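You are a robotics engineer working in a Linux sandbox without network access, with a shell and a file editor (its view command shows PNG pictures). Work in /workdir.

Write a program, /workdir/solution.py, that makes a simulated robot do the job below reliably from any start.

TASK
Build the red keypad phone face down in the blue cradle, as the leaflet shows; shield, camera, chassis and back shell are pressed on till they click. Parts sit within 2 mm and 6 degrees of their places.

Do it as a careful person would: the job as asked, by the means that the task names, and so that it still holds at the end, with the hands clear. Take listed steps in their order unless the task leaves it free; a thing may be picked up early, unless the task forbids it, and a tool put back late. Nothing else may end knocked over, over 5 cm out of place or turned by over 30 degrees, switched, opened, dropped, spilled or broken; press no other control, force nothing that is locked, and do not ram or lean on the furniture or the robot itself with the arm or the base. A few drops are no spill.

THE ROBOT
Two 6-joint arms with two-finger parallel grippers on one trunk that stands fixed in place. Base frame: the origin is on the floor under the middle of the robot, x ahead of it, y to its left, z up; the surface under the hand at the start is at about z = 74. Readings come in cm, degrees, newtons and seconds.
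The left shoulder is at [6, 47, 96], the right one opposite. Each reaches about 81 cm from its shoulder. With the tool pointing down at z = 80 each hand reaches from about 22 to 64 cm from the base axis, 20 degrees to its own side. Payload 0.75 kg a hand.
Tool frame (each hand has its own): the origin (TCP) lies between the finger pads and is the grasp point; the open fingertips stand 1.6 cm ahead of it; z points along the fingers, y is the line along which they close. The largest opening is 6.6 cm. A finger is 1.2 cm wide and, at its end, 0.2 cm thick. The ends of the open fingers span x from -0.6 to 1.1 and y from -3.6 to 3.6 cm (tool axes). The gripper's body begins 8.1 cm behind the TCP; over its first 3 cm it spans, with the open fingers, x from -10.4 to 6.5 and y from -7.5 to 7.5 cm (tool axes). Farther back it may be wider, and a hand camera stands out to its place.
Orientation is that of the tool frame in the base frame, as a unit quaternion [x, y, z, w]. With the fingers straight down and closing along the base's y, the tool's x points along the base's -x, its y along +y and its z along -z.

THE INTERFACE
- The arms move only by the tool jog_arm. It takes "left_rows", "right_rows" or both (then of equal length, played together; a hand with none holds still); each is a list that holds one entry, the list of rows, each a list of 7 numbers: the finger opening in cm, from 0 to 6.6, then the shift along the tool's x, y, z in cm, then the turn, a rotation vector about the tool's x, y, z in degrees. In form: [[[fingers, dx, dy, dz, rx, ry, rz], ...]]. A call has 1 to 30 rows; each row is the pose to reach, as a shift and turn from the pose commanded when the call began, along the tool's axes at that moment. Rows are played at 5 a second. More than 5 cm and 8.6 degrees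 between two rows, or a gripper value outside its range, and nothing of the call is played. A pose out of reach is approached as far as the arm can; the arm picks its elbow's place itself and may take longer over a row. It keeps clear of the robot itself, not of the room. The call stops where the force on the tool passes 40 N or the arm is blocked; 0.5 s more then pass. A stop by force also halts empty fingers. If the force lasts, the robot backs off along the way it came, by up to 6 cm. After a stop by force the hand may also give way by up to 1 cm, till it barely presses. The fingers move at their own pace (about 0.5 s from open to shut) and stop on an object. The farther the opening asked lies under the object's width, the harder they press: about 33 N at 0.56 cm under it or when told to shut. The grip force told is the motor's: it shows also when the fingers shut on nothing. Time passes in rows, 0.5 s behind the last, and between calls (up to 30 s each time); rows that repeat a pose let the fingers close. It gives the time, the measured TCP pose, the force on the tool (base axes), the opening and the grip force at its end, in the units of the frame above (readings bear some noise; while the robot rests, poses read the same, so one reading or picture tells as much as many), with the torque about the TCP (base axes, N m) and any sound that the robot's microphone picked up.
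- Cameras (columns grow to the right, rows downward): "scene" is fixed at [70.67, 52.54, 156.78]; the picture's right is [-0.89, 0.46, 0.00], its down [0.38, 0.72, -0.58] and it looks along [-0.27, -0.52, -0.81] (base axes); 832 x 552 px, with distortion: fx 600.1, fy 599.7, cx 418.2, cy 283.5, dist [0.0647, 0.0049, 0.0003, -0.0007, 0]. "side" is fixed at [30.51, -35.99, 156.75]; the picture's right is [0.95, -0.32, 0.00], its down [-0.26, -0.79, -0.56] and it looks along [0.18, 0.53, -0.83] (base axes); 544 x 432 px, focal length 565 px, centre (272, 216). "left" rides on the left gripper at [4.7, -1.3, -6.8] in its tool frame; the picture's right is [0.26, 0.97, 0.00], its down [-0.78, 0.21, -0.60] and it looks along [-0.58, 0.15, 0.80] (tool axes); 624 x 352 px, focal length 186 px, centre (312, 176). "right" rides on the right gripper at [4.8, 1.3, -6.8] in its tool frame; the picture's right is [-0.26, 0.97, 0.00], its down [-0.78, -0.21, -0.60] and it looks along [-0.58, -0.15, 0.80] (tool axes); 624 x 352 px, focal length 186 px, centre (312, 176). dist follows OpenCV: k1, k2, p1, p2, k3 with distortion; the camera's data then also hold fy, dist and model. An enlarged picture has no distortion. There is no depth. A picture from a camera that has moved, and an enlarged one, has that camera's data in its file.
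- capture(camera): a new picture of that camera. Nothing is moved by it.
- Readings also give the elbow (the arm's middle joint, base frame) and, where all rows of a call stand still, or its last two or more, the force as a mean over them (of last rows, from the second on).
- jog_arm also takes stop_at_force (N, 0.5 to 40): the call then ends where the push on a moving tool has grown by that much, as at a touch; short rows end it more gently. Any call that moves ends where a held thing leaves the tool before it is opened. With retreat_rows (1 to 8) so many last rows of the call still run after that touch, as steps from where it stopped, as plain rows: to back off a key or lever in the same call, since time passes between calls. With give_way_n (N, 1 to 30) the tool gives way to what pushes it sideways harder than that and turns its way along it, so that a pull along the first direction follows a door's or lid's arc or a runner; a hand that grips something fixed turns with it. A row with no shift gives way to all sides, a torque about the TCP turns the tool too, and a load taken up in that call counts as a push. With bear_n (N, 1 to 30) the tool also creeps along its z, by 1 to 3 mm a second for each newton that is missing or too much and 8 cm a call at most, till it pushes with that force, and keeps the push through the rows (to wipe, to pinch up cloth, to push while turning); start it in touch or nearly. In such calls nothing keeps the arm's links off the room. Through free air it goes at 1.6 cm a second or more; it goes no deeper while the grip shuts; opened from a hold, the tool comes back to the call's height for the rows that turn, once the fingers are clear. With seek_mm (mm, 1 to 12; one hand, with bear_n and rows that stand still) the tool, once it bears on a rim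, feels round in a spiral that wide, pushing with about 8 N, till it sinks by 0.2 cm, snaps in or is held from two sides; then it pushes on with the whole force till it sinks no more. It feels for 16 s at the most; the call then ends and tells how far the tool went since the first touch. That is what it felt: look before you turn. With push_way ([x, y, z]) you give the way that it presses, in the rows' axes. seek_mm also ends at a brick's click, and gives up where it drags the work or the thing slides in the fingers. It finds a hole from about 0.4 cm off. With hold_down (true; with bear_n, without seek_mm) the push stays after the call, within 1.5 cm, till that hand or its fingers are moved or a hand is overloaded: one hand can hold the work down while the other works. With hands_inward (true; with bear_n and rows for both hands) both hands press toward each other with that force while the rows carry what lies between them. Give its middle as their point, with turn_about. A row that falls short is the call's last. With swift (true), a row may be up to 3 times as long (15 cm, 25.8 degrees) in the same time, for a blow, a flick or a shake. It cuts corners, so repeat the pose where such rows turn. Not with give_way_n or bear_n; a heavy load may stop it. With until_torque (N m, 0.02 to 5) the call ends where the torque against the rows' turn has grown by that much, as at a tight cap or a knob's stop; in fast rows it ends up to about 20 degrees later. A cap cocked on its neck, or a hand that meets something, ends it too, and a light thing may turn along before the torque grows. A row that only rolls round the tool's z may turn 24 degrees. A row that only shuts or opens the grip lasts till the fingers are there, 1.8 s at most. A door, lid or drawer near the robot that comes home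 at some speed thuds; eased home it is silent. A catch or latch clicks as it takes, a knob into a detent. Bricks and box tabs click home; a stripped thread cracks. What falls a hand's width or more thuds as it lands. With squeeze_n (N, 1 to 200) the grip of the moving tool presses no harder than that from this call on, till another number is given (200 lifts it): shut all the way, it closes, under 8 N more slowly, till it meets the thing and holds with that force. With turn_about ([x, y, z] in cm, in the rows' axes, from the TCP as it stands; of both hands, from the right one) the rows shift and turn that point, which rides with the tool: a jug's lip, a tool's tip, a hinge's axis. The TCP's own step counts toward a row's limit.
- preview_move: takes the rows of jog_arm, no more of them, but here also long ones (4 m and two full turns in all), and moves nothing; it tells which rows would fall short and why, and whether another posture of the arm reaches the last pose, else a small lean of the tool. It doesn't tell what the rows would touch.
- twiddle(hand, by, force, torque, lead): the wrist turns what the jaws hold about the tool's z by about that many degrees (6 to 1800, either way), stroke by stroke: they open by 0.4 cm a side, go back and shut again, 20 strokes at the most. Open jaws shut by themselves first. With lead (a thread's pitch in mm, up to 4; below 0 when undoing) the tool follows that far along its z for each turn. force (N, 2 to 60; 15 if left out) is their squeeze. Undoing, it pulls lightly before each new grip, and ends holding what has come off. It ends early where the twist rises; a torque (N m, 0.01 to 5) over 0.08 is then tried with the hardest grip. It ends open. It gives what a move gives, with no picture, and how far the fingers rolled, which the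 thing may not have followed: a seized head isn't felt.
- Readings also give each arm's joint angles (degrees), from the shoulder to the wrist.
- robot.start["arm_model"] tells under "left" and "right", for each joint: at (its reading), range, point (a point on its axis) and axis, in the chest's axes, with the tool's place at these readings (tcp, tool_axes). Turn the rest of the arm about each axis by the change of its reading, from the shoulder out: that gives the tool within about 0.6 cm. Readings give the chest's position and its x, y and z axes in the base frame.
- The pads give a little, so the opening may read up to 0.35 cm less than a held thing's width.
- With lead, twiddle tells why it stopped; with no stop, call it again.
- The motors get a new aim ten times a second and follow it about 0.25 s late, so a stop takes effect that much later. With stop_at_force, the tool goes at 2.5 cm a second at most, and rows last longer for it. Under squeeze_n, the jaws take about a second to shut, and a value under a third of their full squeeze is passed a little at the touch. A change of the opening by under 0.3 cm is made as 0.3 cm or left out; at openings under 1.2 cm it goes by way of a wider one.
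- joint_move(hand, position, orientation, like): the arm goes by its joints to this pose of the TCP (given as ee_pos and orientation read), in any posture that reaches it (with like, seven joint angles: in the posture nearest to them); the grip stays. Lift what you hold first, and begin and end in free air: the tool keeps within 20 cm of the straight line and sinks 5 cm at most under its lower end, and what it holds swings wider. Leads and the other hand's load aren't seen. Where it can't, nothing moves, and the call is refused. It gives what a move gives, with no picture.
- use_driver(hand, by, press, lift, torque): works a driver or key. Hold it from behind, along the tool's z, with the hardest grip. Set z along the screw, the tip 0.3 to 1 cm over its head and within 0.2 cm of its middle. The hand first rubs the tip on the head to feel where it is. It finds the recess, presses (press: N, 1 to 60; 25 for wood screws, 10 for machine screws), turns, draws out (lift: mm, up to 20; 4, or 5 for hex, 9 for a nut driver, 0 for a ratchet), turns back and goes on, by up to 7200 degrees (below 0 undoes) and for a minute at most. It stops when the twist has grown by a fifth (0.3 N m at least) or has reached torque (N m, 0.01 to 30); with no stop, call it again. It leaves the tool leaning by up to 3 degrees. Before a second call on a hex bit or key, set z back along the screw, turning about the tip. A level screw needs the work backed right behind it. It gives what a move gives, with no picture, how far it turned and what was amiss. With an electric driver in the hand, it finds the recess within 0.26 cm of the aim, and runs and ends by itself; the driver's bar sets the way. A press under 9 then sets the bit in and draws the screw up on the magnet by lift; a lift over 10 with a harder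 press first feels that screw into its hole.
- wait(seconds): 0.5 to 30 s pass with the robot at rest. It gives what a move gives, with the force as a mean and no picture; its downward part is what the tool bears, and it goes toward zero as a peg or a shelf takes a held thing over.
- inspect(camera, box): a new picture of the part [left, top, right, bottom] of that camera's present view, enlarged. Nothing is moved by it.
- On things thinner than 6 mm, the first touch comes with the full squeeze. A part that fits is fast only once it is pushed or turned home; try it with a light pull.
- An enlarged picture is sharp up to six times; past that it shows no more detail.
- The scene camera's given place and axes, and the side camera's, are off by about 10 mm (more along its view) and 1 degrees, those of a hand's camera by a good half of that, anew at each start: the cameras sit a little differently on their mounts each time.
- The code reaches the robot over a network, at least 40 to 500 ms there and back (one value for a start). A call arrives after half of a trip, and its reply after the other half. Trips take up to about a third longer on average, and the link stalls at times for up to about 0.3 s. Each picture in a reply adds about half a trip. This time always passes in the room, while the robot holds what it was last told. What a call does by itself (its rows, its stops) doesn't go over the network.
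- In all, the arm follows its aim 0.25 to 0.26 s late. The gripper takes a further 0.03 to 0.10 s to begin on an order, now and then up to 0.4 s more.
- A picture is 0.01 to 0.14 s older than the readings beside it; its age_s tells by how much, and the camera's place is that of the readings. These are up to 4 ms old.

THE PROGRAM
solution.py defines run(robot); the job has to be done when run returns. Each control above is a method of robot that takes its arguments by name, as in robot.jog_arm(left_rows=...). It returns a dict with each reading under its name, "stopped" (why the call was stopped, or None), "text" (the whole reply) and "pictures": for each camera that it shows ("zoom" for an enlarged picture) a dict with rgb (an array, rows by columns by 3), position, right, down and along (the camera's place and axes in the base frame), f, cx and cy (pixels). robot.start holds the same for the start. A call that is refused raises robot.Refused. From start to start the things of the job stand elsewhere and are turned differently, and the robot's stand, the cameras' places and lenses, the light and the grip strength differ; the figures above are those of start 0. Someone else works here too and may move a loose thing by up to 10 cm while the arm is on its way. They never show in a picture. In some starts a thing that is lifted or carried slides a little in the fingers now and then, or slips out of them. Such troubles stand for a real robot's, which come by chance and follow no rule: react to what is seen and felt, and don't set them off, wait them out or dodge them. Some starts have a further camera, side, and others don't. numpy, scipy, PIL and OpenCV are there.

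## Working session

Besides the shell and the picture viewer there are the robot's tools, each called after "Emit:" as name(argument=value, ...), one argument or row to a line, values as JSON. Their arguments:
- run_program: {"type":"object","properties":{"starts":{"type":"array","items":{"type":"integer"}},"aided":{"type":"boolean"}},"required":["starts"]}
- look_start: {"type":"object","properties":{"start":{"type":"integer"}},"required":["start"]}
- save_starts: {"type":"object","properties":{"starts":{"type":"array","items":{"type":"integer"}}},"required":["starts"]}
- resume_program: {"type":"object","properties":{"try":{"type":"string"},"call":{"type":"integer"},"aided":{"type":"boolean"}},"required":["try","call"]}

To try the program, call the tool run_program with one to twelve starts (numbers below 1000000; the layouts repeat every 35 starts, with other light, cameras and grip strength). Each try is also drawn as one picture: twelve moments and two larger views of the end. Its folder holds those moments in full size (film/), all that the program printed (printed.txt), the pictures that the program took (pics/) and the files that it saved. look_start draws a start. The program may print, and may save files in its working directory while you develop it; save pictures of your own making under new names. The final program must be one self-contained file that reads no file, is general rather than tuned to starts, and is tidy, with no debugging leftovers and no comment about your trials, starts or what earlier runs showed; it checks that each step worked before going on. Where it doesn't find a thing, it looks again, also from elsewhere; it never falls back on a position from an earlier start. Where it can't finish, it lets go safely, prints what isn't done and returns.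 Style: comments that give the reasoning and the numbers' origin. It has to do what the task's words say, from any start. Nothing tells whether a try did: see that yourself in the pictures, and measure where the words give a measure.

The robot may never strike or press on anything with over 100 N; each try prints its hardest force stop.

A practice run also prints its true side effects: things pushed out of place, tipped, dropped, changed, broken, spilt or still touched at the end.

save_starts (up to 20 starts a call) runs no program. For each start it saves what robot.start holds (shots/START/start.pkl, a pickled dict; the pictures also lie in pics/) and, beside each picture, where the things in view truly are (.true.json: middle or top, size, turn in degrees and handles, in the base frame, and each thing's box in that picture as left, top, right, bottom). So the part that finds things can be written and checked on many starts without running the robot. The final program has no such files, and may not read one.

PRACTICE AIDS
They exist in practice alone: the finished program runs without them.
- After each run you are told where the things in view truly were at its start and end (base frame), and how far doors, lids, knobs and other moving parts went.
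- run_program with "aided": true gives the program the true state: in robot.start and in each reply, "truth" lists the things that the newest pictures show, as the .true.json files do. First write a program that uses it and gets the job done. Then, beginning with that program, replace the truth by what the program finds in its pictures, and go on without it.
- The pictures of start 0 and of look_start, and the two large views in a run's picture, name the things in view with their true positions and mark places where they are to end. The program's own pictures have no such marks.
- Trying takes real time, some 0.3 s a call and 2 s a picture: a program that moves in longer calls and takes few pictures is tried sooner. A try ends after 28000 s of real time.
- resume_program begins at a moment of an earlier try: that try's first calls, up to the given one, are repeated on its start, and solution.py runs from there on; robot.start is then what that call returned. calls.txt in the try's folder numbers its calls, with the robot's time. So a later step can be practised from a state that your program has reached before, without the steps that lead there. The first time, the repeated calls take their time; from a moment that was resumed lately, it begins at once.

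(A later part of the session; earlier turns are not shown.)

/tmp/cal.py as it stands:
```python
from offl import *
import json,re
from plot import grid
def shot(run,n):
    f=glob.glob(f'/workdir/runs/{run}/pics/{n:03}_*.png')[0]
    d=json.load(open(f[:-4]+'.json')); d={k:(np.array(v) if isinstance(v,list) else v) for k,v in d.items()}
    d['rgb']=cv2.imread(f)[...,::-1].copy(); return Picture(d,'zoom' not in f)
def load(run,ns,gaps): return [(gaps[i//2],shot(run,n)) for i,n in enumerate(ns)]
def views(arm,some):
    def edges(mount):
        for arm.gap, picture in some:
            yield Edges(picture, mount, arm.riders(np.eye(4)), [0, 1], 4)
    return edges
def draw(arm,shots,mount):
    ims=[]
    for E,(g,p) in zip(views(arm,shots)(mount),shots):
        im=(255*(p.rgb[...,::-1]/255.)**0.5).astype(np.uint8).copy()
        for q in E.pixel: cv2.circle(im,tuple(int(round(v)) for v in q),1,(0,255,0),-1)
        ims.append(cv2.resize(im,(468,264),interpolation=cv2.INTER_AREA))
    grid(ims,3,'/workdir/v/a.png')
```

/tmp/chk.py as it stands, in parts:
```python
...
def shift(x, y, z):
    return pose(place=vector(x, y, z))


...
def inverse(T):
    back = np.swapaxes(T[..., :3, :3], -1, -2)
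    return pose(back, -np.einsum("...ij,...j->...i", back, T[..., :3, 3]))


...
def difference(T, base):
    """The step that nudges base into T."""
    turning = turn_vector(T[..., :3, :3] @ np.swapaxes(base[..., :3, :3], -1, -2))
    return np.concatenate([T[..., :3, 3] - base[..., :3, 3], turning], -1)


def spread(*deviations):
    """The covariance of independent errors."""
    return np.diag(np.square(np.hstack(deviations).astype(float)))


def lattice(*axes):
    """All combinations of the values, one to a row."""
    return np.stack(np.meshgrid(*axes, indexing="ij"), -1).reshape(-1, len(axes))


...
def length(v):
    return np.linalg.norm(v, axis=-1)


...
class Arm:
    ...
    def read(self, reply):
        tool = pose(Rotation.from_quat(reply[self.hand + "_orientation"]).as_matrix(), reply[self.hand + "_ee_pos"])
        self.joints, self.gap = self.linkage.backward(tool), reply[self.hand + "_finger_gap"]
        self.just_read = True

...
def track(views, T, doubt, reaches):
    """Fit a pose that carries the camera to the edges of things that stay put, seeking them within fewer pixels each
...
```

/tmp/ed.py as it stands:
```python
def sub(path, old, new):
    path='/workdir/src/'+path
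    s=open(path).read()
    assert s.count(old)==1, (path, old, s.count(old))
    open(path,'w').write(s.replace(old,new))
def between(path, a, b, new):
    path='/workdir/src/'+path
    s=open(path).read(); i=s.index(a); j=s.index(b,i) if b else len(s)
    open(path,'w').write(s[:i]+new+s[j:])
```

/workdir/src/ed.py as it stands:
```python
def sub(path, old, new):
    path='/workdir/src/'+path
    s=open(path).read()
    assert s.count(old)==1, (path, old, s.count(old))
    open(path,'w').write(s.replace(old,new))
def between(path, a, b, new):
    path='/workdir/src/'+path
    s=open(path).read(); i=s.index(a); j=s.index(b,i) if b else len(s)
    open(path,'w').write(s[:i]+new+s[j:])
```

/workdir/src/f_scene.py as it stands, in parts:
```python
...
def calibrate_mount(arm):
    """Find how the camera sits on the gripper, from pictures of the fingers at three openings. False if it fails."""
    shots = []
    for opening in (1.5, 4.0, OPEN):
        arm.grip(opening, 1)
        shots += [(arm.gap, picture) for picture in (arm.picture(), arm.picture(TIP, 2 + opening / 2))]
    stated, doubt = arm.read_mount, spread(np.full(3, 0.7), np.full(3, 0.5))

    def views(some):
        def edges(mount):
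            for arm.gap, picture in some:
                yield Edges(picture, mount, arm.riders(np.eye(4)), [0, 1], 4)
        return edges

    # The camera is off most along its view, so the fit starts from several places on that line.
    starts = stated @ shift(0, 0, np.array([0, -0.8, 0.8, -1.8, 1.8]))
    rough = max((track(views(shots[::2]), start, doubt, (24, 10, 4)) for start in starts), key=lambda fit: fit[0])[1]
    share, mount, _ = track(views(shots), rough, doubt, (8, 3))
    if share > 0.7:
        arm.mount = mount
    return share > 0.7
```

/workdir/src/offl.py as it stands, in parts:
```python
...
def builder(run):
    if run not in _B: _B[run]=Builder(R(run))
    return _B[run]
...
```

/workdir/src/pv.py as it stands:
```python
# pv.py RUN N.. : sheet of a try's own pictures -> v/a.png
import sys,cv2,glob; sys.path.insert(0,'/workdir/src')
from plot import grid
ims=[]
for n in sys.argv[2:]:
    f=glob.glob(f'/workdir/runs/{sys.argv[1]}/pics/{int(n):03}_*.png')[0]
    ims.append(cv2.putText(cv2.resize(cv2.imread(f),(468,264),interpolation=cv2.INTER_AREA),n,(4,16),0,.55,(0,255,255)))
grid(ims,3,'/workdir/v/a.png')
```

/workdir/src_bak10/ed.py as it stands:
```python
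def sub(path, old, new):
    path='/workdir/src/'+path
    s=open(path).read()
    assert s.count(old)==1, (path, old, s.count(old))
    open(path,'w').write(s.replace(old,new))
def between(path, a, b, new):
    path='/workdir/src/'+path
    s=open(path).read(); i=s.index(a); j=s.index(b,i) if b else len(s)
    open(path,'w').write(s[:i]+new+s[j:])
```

View /workdir/v/a.png

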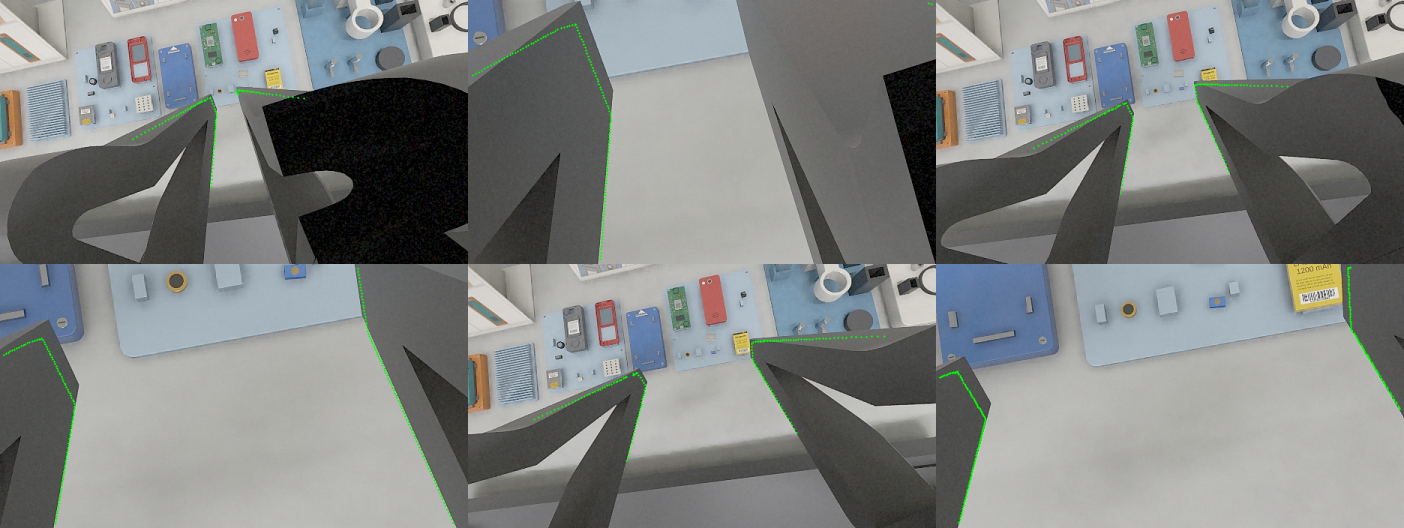

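```bash
cd /workdir && ./py - <<'EOF'
exec(open('/tmp/cal.py').read())
import time
run='054_start21398'; B=builder(run); arm=B.arms[1]
shots=load(run,[7,8,12,13,17,18],[1.49,3.98,6.6])
stated=arm.read_mount; doubt=spread(np.full(3, 0.7), np.full(3, 0.5))
np.set_printoptions(precision=2,suppress=True)
res=[]; rng=np.random.default_rng(0); t=time.time()
for k in range(40):
    o=rng.normal(0,[.8,.8,1.5])
    s,m,_=track(views(arm,shots[::2]),stated@shift(*o),doubt,(24,10,4))
    res.append((s,m,o))
print(time.time()-t)
res.sort(key=lambda r:-r[0])
for s,m,o in res[:10]:
    s2,m2,_=track(views(arm,shots),m,doubt,(8,3))
    print(o,round(s,2),(inverse(stated)@m)[:3,3],round(s2,2),difference(m2,stated),(inverse(stated)@m2)[:3,3])
s2,m2,_=track(views(arm,shots),res[0][1],doubt,(8,3))
draw(arm,shots,m2)
print(stated)
EOF
grep -h "mount True" runs/*/log.txt | sed 's/.*True \[//; s/\]//' | python3 -c "
import sys,numpy as np
a=np.array([[float(x) for x in l.split()] for l in sys.stdin]); print(a.std(0).round(2),np.abs(a).max(0),len(a))"; grep -n mount runs/044_start140/log.txt
```

```text
1.1228430271148682
[0.58 0.67 1.75] 0.74 [0.29 0.9  1.31] 0.75 [-1.53 -0.15  0.49 -0.75  0.08 -0.25] [0.24 0.92 1.29]
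[1.27 1.06 0.95] 0.74 [0.3  0.9  1.31] 0.75 [-1.53 -0.15  0.49 -0.75  0.08 -0.25] [0.24 0.92 1.29]
[0.04 1.6  0.28] 0.74 [0.29 0.9  1.31] 0.75 [-1.53 -0.15  0.49 -0.75  0.08 -0.25] [0.24 0.93 1.29]
[1.44 1.05 0.54] 0.74 [0.29 0.9  1.31] 0.75 [-1.53 -0.15  0.49 -0.75  0.08 -0.25] [0.24 0.92 1.29]
[-0.23  1.26 -0.65] 0.74 [0.29 0.9  1.3 ] 0.75 [-1.53 -0.15  0.49 -0.75  0.08 -0.25] [0.24 0.92 1.29]
[1.08 0.63 0.4 ] 0.73 [0.29 0.9  1.31] 0.75 [-1.53 -0.15  0.49 -0.75  0.08 -0.25] [0.24 0.92 1.29]
[ 0.33  0.83 -0.19] 0.73 [0.29 0.9  1.31] 0.75 [-1.53 -0.15  0.49 -0.75  0.08 -0.25] [0.24 0.93 1.29]
[ 1.04  0.76 -1.06] 0.73 [0.29 0.9  1.31] 0.75 [-1.53 -0.15  0.49 -0.75  0.08 -0.25] [0.24 0.92 1.29]
[-0.59  0.2   1.55] 0.45 [0.23 0.3  1.76] 0.41 [-1.41 -0.15  0.94 -0.97 -0.43  0.12] [0.21 0.56 1.59]
[ 0.8  -0.49  2.73] 0.45 [0.23 0.27 1.77] 0.41 [-1.4  -0.16  0.95 -0.99 -0.54  0.08] [0.2  0.55 1.59]
[[-0.25 -0.78 -0.58  4.96]
 [ 0.97 -0.2  -0.15  1.36]
 [ 0.   -0.6   0.8  -6.77]
 [ 0.    0.    0.    1.  ]]
[0.51 0.39 0.6  0.38 0.35 0.34] [1.25 0.87 1.54 1.31 0.85 1.  ] 80
7:[15 18]  mount True [ 0.86  0.42  0.01 -0.16  0.3  -0.4 ]
70:[55 81]  mount False [ 0.15 -0.01  0.02 -0.01  0.02  0.02]
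77:[68 94]  mount True [ 0.22 -0.39  0.16  0.04 -0.19  0.03]
```

View /workdir/v/a.png

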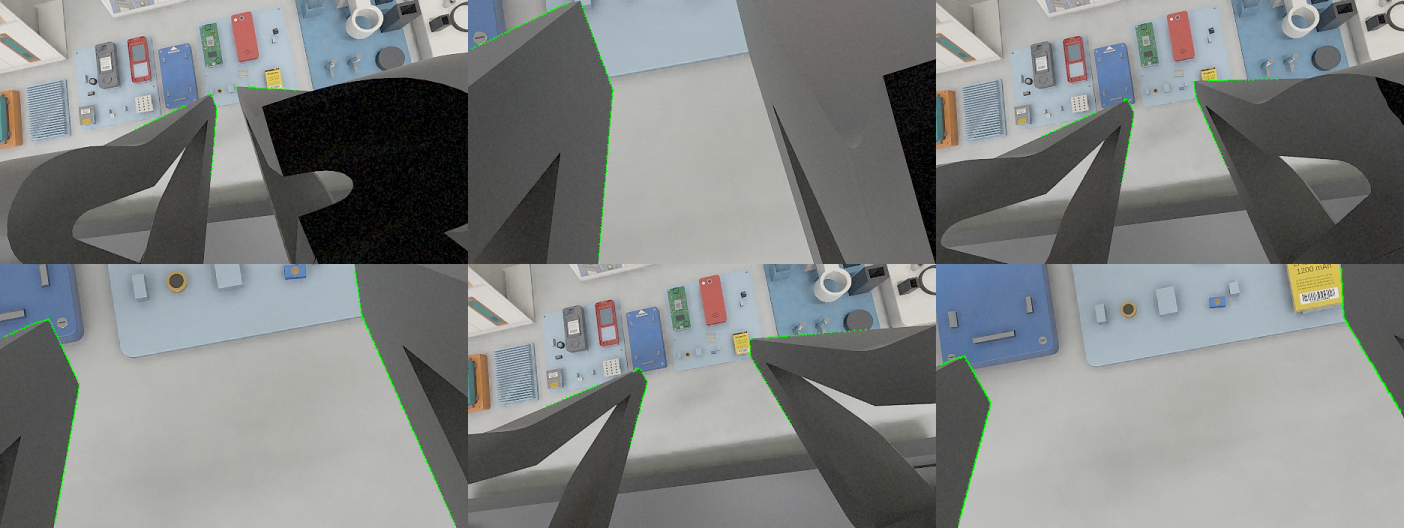

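```bash
cd /workdir && cp -r src src_bak11 && ./py - <<'EOF'
exec(open('/tmp/cal.py').read())
np.set_printoptions(precision=2,suppress=True)
import time
out=[]
for run in sorted(os.path.basename(r) for r in glob.glob('/workdir/runs/05[14]_*')+glob.glob('/workdir/runs/044_*')):
    B=builder(run)
    files=sorted(os.path.basename(f) for f in glob.glob(f'/workdir/runs/{run}/pics/0??_*.png') if '000_' not in f)
    for arm in B.arms:
        k=next((i for i,f in enumerate(files) if arm.hand in f),None)
        if k is None: continue
        shots=load(run,[int(f[:3]) for f in files[k:k+6]],[1.49,3.99,6.6])
        stated=arm.read_mount; doubt=spread(np.full(3, 0.7), np.full(3, 0.5))
        starts=stated@shift(*lattice([-0.6,0.6],[-1,0,1],[-1.5,-0.5,0.5,1.5]).T)
        fits=[track(views(arm,shots[::2]),s,doubt,(24,10,4)) for s in starts]
        s,m,_=max(fits,key=lambda f:f[0])
        good=sum(length(difference(f[1],m)[:3])<0.15 for f in fits)
        other=max([f[0] for f in fits if length(difference(f[1],m)[:3])>0.3]+[0])
        s2,m2,_=track(views(arm,shots),m,doubt,(8,3))
        out.append((s2,s,good,other,run,arm.hand,(inverse(stated)@m2)[:3,3]))
out.sort(key=lambda o:o[0])
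for o in out[:8]: print(np.round(o[:4],2),*o[4:])
print(len(out),'min good',sorted(o[2] for o in out)[:8],'max other',np.round(sorted(o[3] for o in out)[-8:],2), np.std([o[6] for o in out],0))
EOF
```

```text
[ 0.69  0.73 21.    0.23] 044_start140 left [-0.36 -0.2  -0.04]
[ 0.7   0.78 19.    0.27] 051_start12814 right [-0.14 -0.23  1.05]
[ 0.71  0.72 14.    0.42] 051_start10711 right [-0.25  0.43  0.12]
[ 0.71  0.75 14.    0.37] 054_start22099 right [0.18 0.3  0.2 ]
[ 0.72  0.76 11.    0.42] 054_start22099 left [-0.24  0.5   1.51]
[ 0.73  0.74 21.    0.26] 044_start116 right [ 0.27 -0.14 -0.14]
[ 0.74  0.73 13.    0.39] 044_start142 right [ 0.23 -0.02  0.72]
[ 0.74  0.79 14.    0.34] 051_start17733 left [-0.29  0.2   1.93]
71 min good [np.int64(8), np.int64(11), np.int64(13), np.int64(13), np.int64(13), np.int64(13), np.int64(13), np.int64(14)] max other [0.56 0.57 0.6  0.64 0.65 0.66 0.68 0.69] [0.37 0.35 0.72]
```

```bash
cd /workdir && cat lg.sh; cat src/sheet.py; grep -n "def stress" -A32 src/dev.py; ./lg.sh 054_start27015 shield 150 | head -90
```

```text
#!/bin/bash
# lg.sh RUN [from-part] [width] [to-part] : short log
f=$(ls -d /workdir/runs/$1)/log.txt
sed -n "/===== ${2:-housing}/,/===== ${4:-zzz}/p" $f | grep -a -v -E "edge want|straight miss|fit#|grip [0-9]|resting|bear tip|settle|stops so far|land \[" | sed -E 's/ +/ /g; s/camlow(True|False) //' | cut -c1-${3:-150}
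import sys,cv2; sys.path.insert(0,'/workdir/src')
from plot import grid
import glob,numpy as np
d=glob.glob(f'/workdir/runs/{sys.argv[1]}')[0]; half=[a for a in sys.argv[2:] if a in('z','w')]
ims=[cv2.imread(f'{d}/look/{int(n):03}.jpg') for n in sys.argv[2:] if n not in('z','w')]
if half: ims=[cv2.putText(i[:,-624:].copy() if half[0]=='z' else i[:,:624].copy(),n,(4,40),0,.55,(0,255,255)) for i,n in zip(ims,[a for a in sys.argv[2:] if a not in half])]
grid(ims,2 if half else 1,'/workdir/v/a.png')
142:def stress(rate,seed):
143-    """practice only: open the fingers somewhere along a carry, to exercise the recovery"""
144-    rng=np.random.default_rng(seed); jog=Arm.jog; count={}
145-    def g(a,cmds,**k):
146-        names=[]; f=sys._getframe(1)
147-        while f and len(names)<7: names.append(f.f_code.co_name); f=f.f_back
148-        p=rate if 'travel' in names and 'straight' not in names else rate/4 if 'line_up' in names else 0
149-        if not(a.held and count.get(a.held.name,0)<1 and rng.random()<p): return jog(a,cmds,**k)
150-        count[a.held.name]=1; n=len(cmds); k0=int(np.clip(round(n*rng.uniform(0.15,1)**0.6),1,n-1)); batch=np.array(cmds[:k0+1])
151-        if k0>20: jog(a,batch[:k0-5]); batch=batch[k0-5:]
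152-        steps=difference(np.vstack([a.command[None],batch])[1:],np.vstack([a.command[None],batch])[:-1])
153-        if length(steps[:,:3]).max()>4.8 or length(steps[:,3:]).max()>8.4: jog(a,batch[:-1]); batch=batch[-1:]
154-        rows=[[0.,*r] for r in difference(inverse(a.command)@batch,np.eye(4)).tolist()]
155-        wide=min(a.gap+0.9,OPEN)
156-        for r in rows[-2:]: r[0]=wide
157-        a.command=batch[-1]; a.read(a.robot.jog_arm(**{a.hand+'_rows':[rows]})); a.read(a.robot.wait(seconds=0.6))
158-        part=a.held; a.release(); a.opening=0; a.read(a.robot.jog_arm(**{a.hand+'_rows':[[[0,0,0,0,0,0,0]]]})); a.adrift=True
159-        log('DROPPED',part.name,fmt(part.pose),'gap',a.gap)
160-        raise Stopped
161-    Arm.jog=g
[678 982] ===== shield
[678 982] PICK shield (-6.92 -13.01 0.84 h-8.3 t19.8) right lean28 room12.8 tip [-0.14 0. 0.13] z0.05 w2.60
[697 1013] picked True True gap 2.56 vs plan [ 0.07 -0.01 0.03 -0.49 1.05 0.56]
[697 1013] PUT shield (-2.83 0.01 2.12 h-0.2 t0.1) True room5.3
[700 1021] DROPPED shield (-1.61 -4.02 4.30 h-7.6 t9.9) gap 0.0
[700 1021] hunt shield
[707 1029] ORIENT shield (-2.02 -6.28 0.40 h-54.4 t0.0) -> (-1.99 -6.27 0.76 h55.2 t180.0)
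[707 1029] ORIENT shield (-2.49 -6.32 0.34 h-148.5 t14.0) -> (-2.49 -6.23 0.69 h157.3 t165.7)
[707 1029] find shield True (-2.49 -6.23 0.69 h157.3 t165.7)
[707 1029] PICK shield (-2.49 -6.23 0.69 h157.3 t165.7) right lean36 room5.1 tip [-0. -0.67 -0.08] z-0.47 w1.80
[724 1060] picked True True gap 1.76 vs plan [ 0.04 -0.05 0.01 1.9 -0.12 2.23]
[724 1060] PUT shield (-1.83 -11.98 1.72 h18.8 t81.1) False room15.3
[728 1070] aim [ 0.13 -0.09 3.01 -0.14 -0.22 0. ] raised 0.0
[731 1073] aim [ 0.07 0.06 1.15 0.33 -0.4 -0.09] raised -0.0
[739 1087] put done False False (-1.88 -12.03 1.73 h18.7 t81.1) off [-0.05 -0.05 0.02 0.1 -0.04 -0.03]
[739 1087] hunt shield
[742 1091] ORIENT shield (-2.46 -10.08 0.40 h20.9 t0.1) -> (-2.46 -10.08 0.76 h124.3 t179.9)
[742 1091] find shield True (-2.46 -10.08 0.76 h124.3 t179.9)
[742 1091] PICK shield (-2.46 -10.08 0.76 h124.3 t179.9) right lean52 room11.2 tip [-0.19 0. -0.19] z-0.58 w2.60
[759 1119] picked True True gap 2.56 vs plan [-0. 0.02 0.06 0.75 1.84 -0.61]
[759 1119] PUT shield (-2.74 -18.21 1.31 h-23.9 t84.1) False room28.3
[762 1127] aim [ 0.11 -0.01 3.21 0.21 -0.1 -0.68] raised 0.0
[765 1130] aim [-0.02 -0.07 1.13 0.28 0.23 -0.35] raised 0.0
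[776 1145] put done False False (-2.77 -18.25 1.40 h-23.5 t84.3) off [-0.03 -0.04 0.09 0.53 -0.04 -0.06]
[776 1145] hunt shield
[781 1147] find shield False (-2.77 -18.25 1.40 h-23.5 t84.3)
[786 1154] find shield False (-2.77 -18.25 1.40 h-23.5 t84.3)
[791 1162] find shield False (-2.77 -18.25 1.40 h-23.5 t84.3)
[794 1168] ORIENT shield (-1.55 -18.80 0.40 h155.8 t0.0) -> (-1.55 -18.80 0.76 h20.0 t180.0)
[794 1168] find shield True (-1.55 -18.80 0.76 h20.0 t180.0)
[797 1173] ORIENT shield (-1.57 -18.79 0.40 h-24.1 t0.3) -> (-1.57 -18.79 0.76 h165.5 t179.4)
[797 1173] find shield True (-1.57 -18.79 0.76 h165.5 t179.4)
[797 1173] PICK shield (-1.57 -18.79 0.76 h165.5 t179.4) right lean44 room27.0 tip [-0.15 0. -0.06] z-0.42 w2.60
[800 1179] ORIENT shield (-1.57 -18.80 0.76 h93.1 t179.4) -> (-1.57 -18.80 0.40 h-24.2 t0.8)
[800 1179] picked False True gap 6.56
[800 1179] hunt shield
[805 1182] find shield False (-1.57 -18.80 0.40 h-24.2 t0.8)
[810 1189] find shield False (-1.57 -18.80 0.40 h-24.2 t0.8)
[815 1196] find shield False (-1.57 -18.80 0.40 h-24.2 t0.8)
[820 1203] find shield False (-1.57 -18.80 0.40 h-24.2 t0.8)
[825 1211] find shield False (-1.57 -18.80 0.40 h-24.2 t0.8)
[829 1218] ORIENT shield (-21.89 -13.61 0.90 h169.9 t90.0) -> (-22.24 -13.54 0.90 h-10.2 t90.0)
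[830 1218] find shield False (-1.57 -18.80 0.40 h-24.2 t0.8)
[835 1227] find shield False (-1.57 -18.80 0.40 h-24.2 t0.8)
[840 1234] find shield False (-1.57 -18.80 0.40 h-24.2 t0.8)
[844 1244] find shield False (-1.57 -18.80 0.40 h-24.2 t0.8)
[849 1250] find shield False (-1.57 -18.80 0.40 h-24.2 t0.8)
[852 1258] find shield False (-1.57 -18.80 0.40 h-24.2 t0.8)
[857 1263] find shield False (-1.57 -18.80 0.40 h-24.2 t0.8)
[862 1272] ORIENT shield (-4.39 0.31 2.63 h1.2 t16.1) -> (-4.29 0.30 3.02 h55.6 t162.0)
[862 1272] find shield False (-1.57 -18.80 0.40 h-24.2 t0.8)
[867 1281] find shield False (-1.57 -18.80 0.40 h-24.2 t0.8)
[872 1300] find shield False (-1.57 -18.80 0.40 h-24.2 t0.8)
[877 1304] find shield False (-1.57 -18.80 0.40 h-24.2 t0.8)
[880 1312] find shield False (-1.57 -18.80 0.40 h-24.2 t0.8)
[886 1324] find shield False (-1.57 -18.80 0.40 h-24.2 t0.8)
[889 1330] find shield False (-1.57 -18.80 0.40 h-24.2 t0.8)
[894 1336] find shield False (-1.57 -18.80 0.40 h-24.2 t0.8)
[899 1343] find shield False (-1.57 -18.80 0.40 h-24.2 t0.8)
[904 1351] find shield False (-1.57 -18.80 0.40 h-24.2 t0.8)
[909 1359] find shield False (-1.57 -18.80 0.40 h-24.2 t0.8)
[914 1366] find shield False (-1.57 -18.80 0.40 h-24.2 t0.8)
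[919 1374] find shield False (-1.57 -18.80 0.40 h-24.2 t0.8)
[925 1393] find shield False (-1.57 -18.80 0.40 h-24.2 t0.8)
[930 1400] find shield False (-1.57 -18.80 0.40 h-24.2 t0.8)
[935 1407] find shield False (-1.57 -18.80 0.40 h-24.2 t0.8)
[940 1418] find shield False (-1.57 -18.80 0.40 h-24.2 t0.8)
[944 1426] find shield False (-1.57 -18.80 0.40 h-24.2 t0.8)
[946 1432] find shield False (-1.57 -18.80 0.40 h-24.2 t0.8)
[950 1435] find shield False (-1.57 -18.80 0.40 h-24.2 t0.8)
[953 1441] find shield False (-1.57 -18.80 0.40 h-24.2 t0.8)
[959 1453] find shield False (-1.57 -18.80 0.40 h-24.2 t0.8)
[959 1453] TROUBLE the shield is nowhere to be seen
```

```bash
cd /workdir && ./py - <<'EOF'
from ed import *
sub('/workdir/src/f_scene.py','''    # The camera is off most along its view, so the fit starts from several places on that line.
    starts = stated @ shift(0, 0, np.array([0, -0.8, 0.8, -1.8, 1.8]))
''','''    # The camera is off by some 0.4 cm across its view and 0.7 along it. The fit starts from all over that range.
    starts = stated @ shift(*lattice([-0.6, 0.6], [-1, 0, 1], [-1.5, -0.5, 0.5, 1.5]).T)
''')
sub('/workdir/src/f_scene.py','''    if share > 0.7:
        arm.mount = mount
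    return share > 0.7''','''    # A right fit finds 0.7 to 0.85 of the edges, a wrong one under half. A fair one still helps to aim the next try.
    if share > 0.5:
        arm.mount = mount
    return share > 0.66''')
EOF
awk '/\[79[47] /,/\[815 /' runs/054_start27015/log.txt | grep -a -E "fit#|resting|find|ORIENT" | cut -c1-220 | head -40; python3 src/pv.py 054_start27015 $(ls runs/054_start27015/pics | grep png | sed 's/_.*//' | sort -n | awk '$1>=0' | tail -n +1 | head -0); ls runs/054_start27015/pics | grep png | sort -n | tail -3; sed -n 55,141p src/dev.py
```

```text
[794 1168]    resting shield [ -1.58 -18.81   0.46] 3.50(-1.62 -18.83 0.40 h156.4 t0.0) 3.50(-1.62 -18.83 0.40 h-23.5 t0.0) 3.34(-1.62 -18.83 0.76 h0.0 t180.0)
[794 1168]    fit#314 r agr0.66 inn [-0.   -0.    0.    0.01  0.   -0.01] 
[794 1168]    fit#315 r agr0.67 inn [-0.   -0.   -0.    0.01  0.   -0.01] 
[794 1168]     fit#316 r agr0.72 inn [-0.   -0.01  0.    0.01  0.   -0.01] 
[794 1168]    ORIENT shield (-1.55 -18.80 0.40 h155.8 t0.0) -> (-1.55 -18.80 0.76 h20.0 t180.0)
[794 1168]   find shield True (-1.55 -18.80 0.76 h20.0 t180.0)
[796 1173]   fit#317 r agr0.67 inn [-0.02 -0.05 -0.01 -0.03  0.1  -0.08] shiel0.83
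[797 1173]    resting shield [ -1.53 -18.8    0.47] 3.27(-1.58 -18.74 0.40 h-24.0 t0.0) 3.27(-1.58 -18.74 0.40 h156.0 t0.0) 3.04(-1.58 -18.74 0.76 h0.0 t180.0)
[797 1173]    fit#319 r agr0.63 inn [ 0.   -0.   -0.   -0.    0.   -0.01] shiel0.50
[797 1173]    fit#320 r agr0.63 inn [ 0.   -0.   -0.   -0.01  0.   -0.01] shiel0.51
[797 1173]     fit#321 r agr0.68 inn [ 0. -0.  0. -0.  0. -0.] shiel0.69
[797 1173]    ORIENT shield (-1.57 -18.79 0.40 h-24.1 t0.3) -> (-1.57 -18.79 0.76 h165.5 t179.4)
[797 1173]   find shield True (-1.57 -18.79 0.76 h165.5 t179.4)
[800 1179]    fit#322 r agr0.73 inn [ 0.01 -0.04 -0.03 -0.05  0.05  0.05] shiel0.78
[800 1179]     fit#323 r agr0.68 inn [ 0.   -0.   -0.01  0.01  0.01  0.01] shiel0.54
[800 1179]    ORIENT shield (-1.57 -18.80 0.76 h93.1 t179.4) -> (-1.57 -18.80 0.40 h-24.2 t0.8)
[802 1182]   fit#324 r agr0.73 inn [-0.04 -0.04 -0.01  0.05 -0.03  0.05] 
[803 1182]    resting shield [ -1.44 -18.81   0.4 ] 3.31(-1.46 -18.78 0.40 h155.3 t0.0) 3.31(-1.46 -18.78 0.40 h-24.6 t0.0) 3.08(-1.46 -18.78 0.76 h0.0 t180.0)
[803 1182]    fit#326 r agr0.69 inn [ 0. -0. -0.  0. -0.  0.] 
[803 1182]    fit#327 r agr0.69 inn [-0.   -0.    0.   -0.   -0.01  0.  ] 
[803 1182]     fit#328 r agr0.69 inn [-0.   -0.    0.   -0.   -0.01 -0.  ] 
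[804 1182]    resting shield [-9.37 19.34  0.42] 3.25(-8.97 17.78 0.40 h17.1 t0.0) 3.08(-9.34 16.70 0.58 h-70.7 t19.8) 3.05(-9.27 17.16 0.40 h-78.7 t0.0)
[804 1182]    fit#330 r agr0.61 inn [-0.   -0.   -0.   -0.   -0.01  0.  ] 
[804 1182]    fit#331 r agr0.61 inn [-0.   -0.   -0.   -0.01 -0.01  0.01] 
[805 1182]    resting shield [-1.91 -5.13 -0.01] -0.17(-2.78 -6.22 0.90 h-89.7 t90.0) -0.20(-3.63 -5.77 0.33 h-88.0 t17.7) -0.24(-2.25 -6.22 0.90 h91.6 t90.0)
[805 1182]    resting shield [-1.85 -6.03 -0.  ] -0.71(-3.18 -6.25 0.90 h91.3 t90.0) -0.74(-2.80 -6.24 0.90 h-88.5 t90.0) -0.74(-3.76 -6.05 0.49 h114.5 t27.9)
[805 1182]   find shield False (-1.57 -18.80 0.40 h-24.2 t0.8)
[807 1189]   fit#334 r agr0.66 inn [ 0.04  0.    0.03  0.08 -0.01  0.02] 
[808 1189]    resting shield [ -1.5  -18.79   0.41] 3.34(-1.47 -18.77 0.40 h156.8 t0.0) 3.34(-1.47 -18.78 0.40 h-23.4 t0.0) 3.13(-1.55 -18.85 0.76 h-90.0 t180.0)
[808 1189]    fit#336 r agr0.60 inn [-0.01  0.   -0.    0.   -0.01 -0.01] shiel0.54
[808 1189]    fit#337 r agr0.60 inn [-0.01  0.   -0.    0.   -0.   -0.01] shiel0.54
[808 1189]     fit#338 r agr0.61 inn [-0.01  0.   -0.    0.   -0.01 -0.02] shiel0.54
[809 1189]    resting shield [ -6.67 -25.98   1.59] -0.07(-6.84 -24.94 2.02 h0.0 t180.0) -0.12(-6.74 -25.13 2.02 h0.0 t180.0) -0.12(-7.11 -24.70 1.66 h-137.8 t0.0)
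[809 1189]    resting shield [-11.01 -28.76   0.01] -0.60(-11.70 -30.09 0.00 h71.6 t0.0) -0.67(-12.35 -28.97 0.00 h164.9 t0.0) -0.75(-11.12 -29.98 0.22 h73.6 t8.3)
[810 1189]    resting shield [ 8.79 -3.9  -0.05] -0.02(8.15 -4.85 1.30 h-121.4 t90.0) -0.03(8.22 -3.83 0.90 h-28.2 t90.0) -0.13(8.43 -3.37 0.79 h175.5 t61.4)
[810 1189]    resting shield [ 7.92 -4.34  0.01] -0.69(8.16 -4.31 0.90 h165.3 t90.0) -0.69(8.52 -4.32 0.90 h-34.0 t90.0) -0.72(7.92 -4.85 0.89 h-17.2 t77.1)
[810 1189]   find shield False (-1.57 -18.80 0.40 h-24.2 t0.8)
[812 1196]   fit#343 r agr0.71 inn [-0.03 -0.05 -0.01  0.05  0.05  0.08] 
[813 1196]    resting shield [ -1.53 -18.7    0.37] 3.15(-1.58 -18.72 0.40 h-24.1 t0.0) 3.15(-1.58 -18.72 0.40 h156.0 t0.0) 2.90(-1.58 -18.72 0.76 h180.0 t180.0)
[813 1196]    fit#345 r agr0.69 inn [-0.    0.01 -0.02  0.03 -0.02 -0.01] 
1020_zoom.png
1021_zoom.png
1022_zoom.png
        finally: G.depth-=indent
        if after: after(c,r,*a,**k)
        return r
    setattr(cls,name,g)
def install():
    def fit_b(S,arm,pics,tool,doubt,*a): return state(G.B),arm.held and arm.held.grip
    def fit_a(c,r,S,arm,pics,tool,doubt,*a):
        if sys._getframe(2).f_code.co_name=='refind' and S.shares.get(sys._getframe(2).f_locals['part'],0)<sys._getframe(2).f_locals['share']+0.08: return
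        G.n+=1; near=[p for p in S.parts if p in S.shares and length(p.centre()-r[:3,3])<7]
        log(f'fit#{G.n} {arm.hand[0]} agr{S.agreement:.2f} inn',difference(r,arm.tool),' '.join(f'{p.name[:5]}{S.shares[p]:.2f}' for p in near),*(('grip',difference(arm.held.grip,c[1])) if arm.held else ()))
        im=np.hstack([overlay(S,arm,p,r) for p in pics]); arm.riders(r)
        cv2.imwrite(f'look/{G.n:03}.jpg',cv2.putText(im,str(G.n),(4,16),0,.55,(0,255,255)),[cv2.IMWRITE_JPEG_QUALITY,88])
        pickle.dump(dict(state=c[0],hand=arm.hand,pics=[pack(p) for p in pics],tool=tool,doubt=doubt,out=r),open(f'look/{G.n:03}.pkl','wb'))
    wrap(Scene,'fit',fit_b,fit_a)
    def rest_a(c,r,bd,part,spot,relief,*x):
        log('resting',part.name,spot,' '.join(f'{v:.2f}{fmt(T)}' for v,T,_ in r[:3]))
        G.n+=1; pickle.dump(dict(state=state(G.B),hand=G.B.active.hand,pics=[pack(bd.picture)],part=part.name,spot=spot),open(f'look/{G.n:03}r.pkl','wb'))
    wrap(Backdrop,'resting',None,rest_a)
    wrap(Scene,'find',None,lambda c,r,S,arm,p,w,*a: log('find',p.name,r,fmt(p.pose)))
    wrap(Scene,'refind',lambda S,a,p,*x: p.pose,lambda c,r,S,a,p,*x: log('refind',p.name,difference(p.pose,c)) if c is not p.pose else None)
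    wrap(Scene,'settle',lambda S,a,p,*x: (p.pose,S.shares.get(p,0)),lambda c,r,S,a,p,*x: log('settle',p.name,'was',difference(c[0],p.twin(p.goal(),c[0])),f'{c[1]:.2f}','kept' if c[0] is p.pose else f'now {S.shares.get(p,0):.2f}'))
    wrap(h_job,'calibrate_mount',None,lambda c,r,arm: log('mount',r,difference(arm.mount,arm.read_mount)))
    wrap(Builder,'hunt',lambda B,p,*x: log('hunt',p.name))
    def pick_b(B,arm,p,g):
        pickle.dump(state(B),open(f'state_{G.calls}.pkl','wb')); t=p.pose@g; log('PICK',p.name,fmt(p.pose),arm.hand,f'lean{180-tilt(t):.0f} camlow{t[2,0]<0} room{float(arm.room(t)):.1f} tip',carry(g,TIP),f'z{carry(g,TIP_CORNERS)[:,2].min():.2f} w{grip_width(p,g):.2f}')
    wrap(Builder,'pick',pick_b,lambda c,r,B,arm,p,g: log('picked',bool(arm.held),p.known,'gap',arm.gap,*(('vs plan',difference(inverse(p.grip),g)) if arm.held else ())))
    def put_b(B,arm,place,precise):
        p=arm.held; log('PUT',p.name,fmt(place()),precise,f'room{float(arm.room(place()@inverse(p.grip))):.1f}'); return p
    def put_a(p,r,B,arm,place,precise): log('put done' if not arm.held else 'put REPLAN',precise,p.known,fmt(p.pose),'off',difference(p.pose,p.twin(p.goal() if precise else place(),p.pose)))
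    wrap(Builder,'put',put_b,put_a)
    a0=Builder.aim
    def aim(B,arm,place,planned):
        try: r=a0(B,arm,place,planned)
        except Stopped: log('put REPLAN',difference(arm.held.grip,planned),B.hold_seen); raise
        log('aim',difference(arm.held.pose,arm.held.twin(place(),arm.held.pose)),'raised',round((r@arm.held.grip)[2,3]-place()[2,3],2)); return r
    Builder.aim=aim
    wrap(Builder,'check',None,lambda c,r,B,arm,p,*x: r or log('CHECK FAILED',p.name,B.scene.shares.get(p)))
    wrap(Scene,'look',None,lambda c,r,S,*x: r or log('LOOK FAILED'),False)
    wrap(Scene,'orient',lambda S,a,p,*x: p.pose,lambda c,r,S,a,p,*x: log('ORIENT',p.name,fmt(c),'->',fmt(p.pose)) if length(difference(p.twin(p.pose,c),c)[3:])>30 else None)
    wrap(Builder,'confirm',lambda B,ps: log('confirm'),lambda c,r,B,ps: log('confirmed',r is None,r and r.name,*[f'{p.name}:{B.scene.shares.get(p,0):.2f}{p.offset()[:3]}' for p in ps]))
    wrap(Builder,'refit',lambda B,p: log('REFIT',p.name,p.known,p.offset()),lambda c,r,B,p: log('refitted',p.name,p.offset()))
    f0=Builder.land
    def land(*a): r=f0(*a); log('land' if r else 'land CAUGHT',carry(a[0].tool,TIP)-carry(a[1],TIP)); return r
    Builder.land=staticmethod(land)
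    wrap(Builder,'press',lambda B,p: (pickle.dump(state(B),open(f'state_{G.calls}.pkl','wb')),log('PRESS',p.name)),lambda c,r,B,p: log('pressed',[a.snaps for a in B.arms],'off',difference(p.pose,p.twin(p.goal(),p.pose))))
    wrap(Arm,'edge',lambda a,goal,*x,**k: goal-carry(a.tool,TIP),lambda c,r,a,goal,*x,**k: log('edge want',c,'miss',carry(a.tool,TIP)-goal,'F',G.reply[a.hand+'_ft_force']))
    wrap(Arm,'straight',None,lambda c,r,a,T,*x,**k: log('straight miss',difference(a.tool,T),'band',a.band_offset))
    wrap(Arm,'grip',lambda a,*x,**k: carry(a.tool,TIP),lambda c,r,a,o,*x,**k: log('grip',round(float(o),2),'gap',a.gap,'force',G.reply[a.hand+'_grasp_force'],'moved',carry(a.tool,TIP)-c))
    def jog_a(c,r,a,cmds,**k):
        if sys._getframe(2).f_code.co_name=='bear_down': log('bear tip',carry(a.tool,TIP),'F',G.reply[a.hand+'_ft_force'])
        pickle.dump(dict(call=G.calls,hand=a.hand,t=G.t,before=c[0],cmd0=a.linkage.backward(c[1]),band=c[2],cmds=a.linkage.backward(cmds),after=a.joints,ok=r,opt=k,why=sys._getframe(2).f_code.co_name,F=G.reply[a.hand+'_ft_force'],held=a.held and a.held.name),G.moves); G.moves.flush()
    G.moves=open('moves.pkl','wb'); wrap(Arm,'jog',lambda a,*x,**k:(a.joints,a.command,a.band_offset.copy()),jog_a,False)
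    def part_b(B,p,*x):
        log('=====',p.name); pickle.dump(state(B),open(f'state_{G.calls}.pkl','wb'))
    wrap(Builder,'fit',part_b)
    wrap(Builder,'survey',None,lambda c,r,B: compare(B))
def main(robot,script,resume=None,start=None):
    os.makedirs('look',exist_ok=True); G.f=open('log.txt','w'); install(); t0=time.time()
    P=Proxy(robot)
    if resume: P.start=pickle.load(open(os.path.dirname(resume)+'/start.pkl','rb'))
    if start: P.start=pickle.load(open(start,'rb'))
    pickle.dump(dict(P.start),open('start.pkl','wb'))
    B=G.B=Builder(P)
    if start:
        r=robot.wait(seconds=0.5)
        for a in B.arms: a.read(r); a.command=a.linkage.forward(a.joints+a.band(a.joints)[0])
    if resume:
        restore(B,pickle.load(open(resume,'rb'))); G.calls=int(re.findall(r'state_(\d+)',resume)[0])
    try: script(B)
    except Exception: print(''.join(traceback.format_exc().splitlines(True)[-5:])[-500:]); log(traceback.format_exc())
    pickle.dump(state(B),open(f'state_{G.calls}.pkl','wb'))
    print(f'calls {G.calls} t {G.t:.0f} real {time.time()-t0:.0f} cpu {time.process_time():.0f} stops {G.stops} fitted {sum(p.fitted for p in B.scene.parts)}')
def layout_truth(s):
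    T={}
    for f in glob.glob(f'/workdir/shots/{s%35}/pics/*.true.json'):
        for t in json.load(open(f))['things']:
            if t['name'] in NAMES: T[NAMES[t['name']]]=t
    h=T['housing']['centre']; o=np.array([min((46.5,51.5),key=lambda v:abs(v+6.5-h[0])),min((12,7,2,-3),key=lambda v:abs(v+10-h[1])),74])
    return T,o
def compare(B):
    T,o=layout_truth(int(re.findall(r'start(\d+)',os.getcwd())[0])); bad=[]
    for p in B.scene.parts:
        if p.name not in T: continue
        t=T[p.name]; d=p.centre()-(np.array(t['centre'])-o); dy=wrapped(heading(p.pose)-t['yaw']-90,p.period) if p.period else 0
        line=f"{p.name} {p.known} d{d} yaw{dy:.0f} tilt{tilt(p.pose):.0f}/{t['tilt']}"; log(line)
        if not p.known or length(d)>.2 or abs(tilt(p.pose)-t['tilt'])>4 or abs(dy)>3: bad.append(line)
    print('survey:',bad or 'ok')Traceback (most recent call last):
  File "<stdin>", line 2, in <module>
  File "/workdir/src/ed.py", line 3, in sub
    s=open(path).read()
      ~~~~^^^^^^
FileNotFoundError: [Errno 2] No such file or directory: '/workdir/src//workdir/src/f_scene.py'
Traceback (most recent call last):
  File "/workdir/src/pv.py", line 8, in <module>
    grid(ims,3,'/workdir/v/a.png')
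    ~~~~^^^^^^^^^^^^^^^^^^^^^^^^^^
  File "/workdir/src/plot.py", line 20, in grid
    h=max(i.shape[0] for i in ims);w=max(i.shape[1] for i in ims)
ValueError: max() iterable argument is empty
```

```bash
cd /workdir && ./py - <<'EOF'
from ed import *
sub('f_scene.py','''    # The camera is off most along its view, so the fit starts from several places on that line.
    starts = stated @ shift(0, 0, np.array([0, -0.8, 0.8, -1.8, 1.8]))
''','''    # The camera is off by some 0.4 cm across its view and 0.7 along it. The fit starts from all over that range.
    starts = stated @ shift(*lattice([-0.6, 0.6], [-1, 0, 1], [-1.5, -0.5, 0.5, 1.5]).T)
''')
sub('f_scene.py','''    if share > 0.7:
        arm.mount = mount
    return share > 0.7''','''    # A right fit finds 0.7 to 0.85 of the edges, a wrong one under half. A fair one still helps to aim the next try.
    if share > 0.5:
        arm.mount = mount
    return share > 0.66''')
EOF
python3 src/sheet.py 054_start27015 320 321 322 323 326 337 z; cp v/a.png v/b.png;  grep -n -i "shield" -B1 -A6 src/b_models.py | head -60
for r in "054_start24905 camera" "054_start19992 shield"; do ./lg.sh $r 140 | grep -a -v "find .* False" | head -24; done
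```

```text
22-          "earpiece": (-6.0, 20.75, 1.1, 0.7), "microphone": (-6.0, -18.45, 0.9, 0.7), "board": (6.5, -10.0, 11.6, 3.5),
23:          "shield": (-6.0, -13.35, 2.0, 1.4), "camera": (4.55, -26.25, 1.4, 0.7), "buzzer": (-6.0, -8.25, 1.4, 0.7),
24-          "chassis": (6.5, 19.0, 12.6, 4.2), "loudspeaker": (4.5, 26.8, 2.2, 0.8), "lamp": (-6.0, 16.05, 1.4, 0.7),
25-          "battery": (-6.0, -24.2, 5.6, 2.4), "shell": (6.5, -19.0, 12.6, 4.2)}
26-
27-
28-def block(x, y, long, wide, bottom, top, paint, corner=0, **more):
29-    return prism(oblong(x, y, long, wide, corner), bottom, top, paint, **more)
--
129-
130:def shield():
131-    top = 0.36
132-    return [block(0, 0, 1.8, 2.6, 0, top, "steel"),
133-            *[spot(a * 0.5, 0.6 * k, 0.1, top, "black") for a in SIDES for k in (-1.5, -0.5, 0.5, 1.5)]]
134-
135-
136-def camera():
[765 1178] ===== camera
[765 1178] PICK camera (-2.67 -16.97 0.44 h9.7 t0.5) right lean28 room5.3 tip [ 0.04 -0. 0.42] z0.19 w1.20
[786 1216] refind camera [ 0.25 0.05 0.4 -0.29 0.15 0.38]
[786 1216] picked True True gap 1.12 vs plan [-0.08 0.04 -0.26 -0.7 1. -0.69]
[786 1216] PUT camera (-8.59 -19.72 0.46 h-54.7 t5.3) False room30.8
[789 1224] DROPPED camera (-5.75 -18.79 3.12 h-32.6 t5.9) gap 0.07
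[789 1224] hunt camera
[963 1540] TROUBLE the camera is nowhere to be seen
[659 872] ===== shield
[659 872] PICK shield (-3.09 -16.83 0.39 h-9.5 t0.1) right lean24 room22.8 tip [0. 0.67 0.28] z0.08 w1.80
[674 889] picked True True gap 1.74 vs plan [-0. 0.01 0.02 -0.15 -0.43 -0.22]
[674 889] PUT shield (-2.90 0.05 2.13 h-0.5 t0.1) True room5.2
[677 896] DROPPED shield (-2.66 -0.82 4.83 h-0.9 t0.5) gap 0.0
[677 896] hunt shield
[691 911] ORIENT shield (-1.91 -4.73 1.11 h-179.3 t59.1) -> (-1.92 -5.04 1.25 h-1.8 t121.0)
[747 1016] ORIENT shield (-5.91 4.20 2.70 h-108.4 t89.9) -> (-5.62 3.94 2.71 h72.2 t90.1)
[775 1068] refind shield [ -0.2 0.24 -0.19 -21.03 14.28 6.31]
[782 1079] ORIENT shield (5.41 9.95 2.00 h75.3 t90.0) -> (5.49 10.29 1.99 h75.4 t90.0)
[797 1110] ORIENT shield (-1.64 -4.88 0.91 h73.0 t58.2) -> (-1.67 -5.10 1.10 h87.0 t122.4)
[821 1169] find shield True (-1.87 -4.56 1.16 h0.5 t40.2)
[824 1175] refind shield [ -0.02 0.03 0.04 1.74 -12.39 4.49]
[851 1230] ORIENT shield (-11.12 -1.25 0.90 h115.3 t90.0) -> (-10.95 -1.58 0.90 h-63.5 t89.9)
[857 1244] TROUBLE the shield is nowhere to be seen
```

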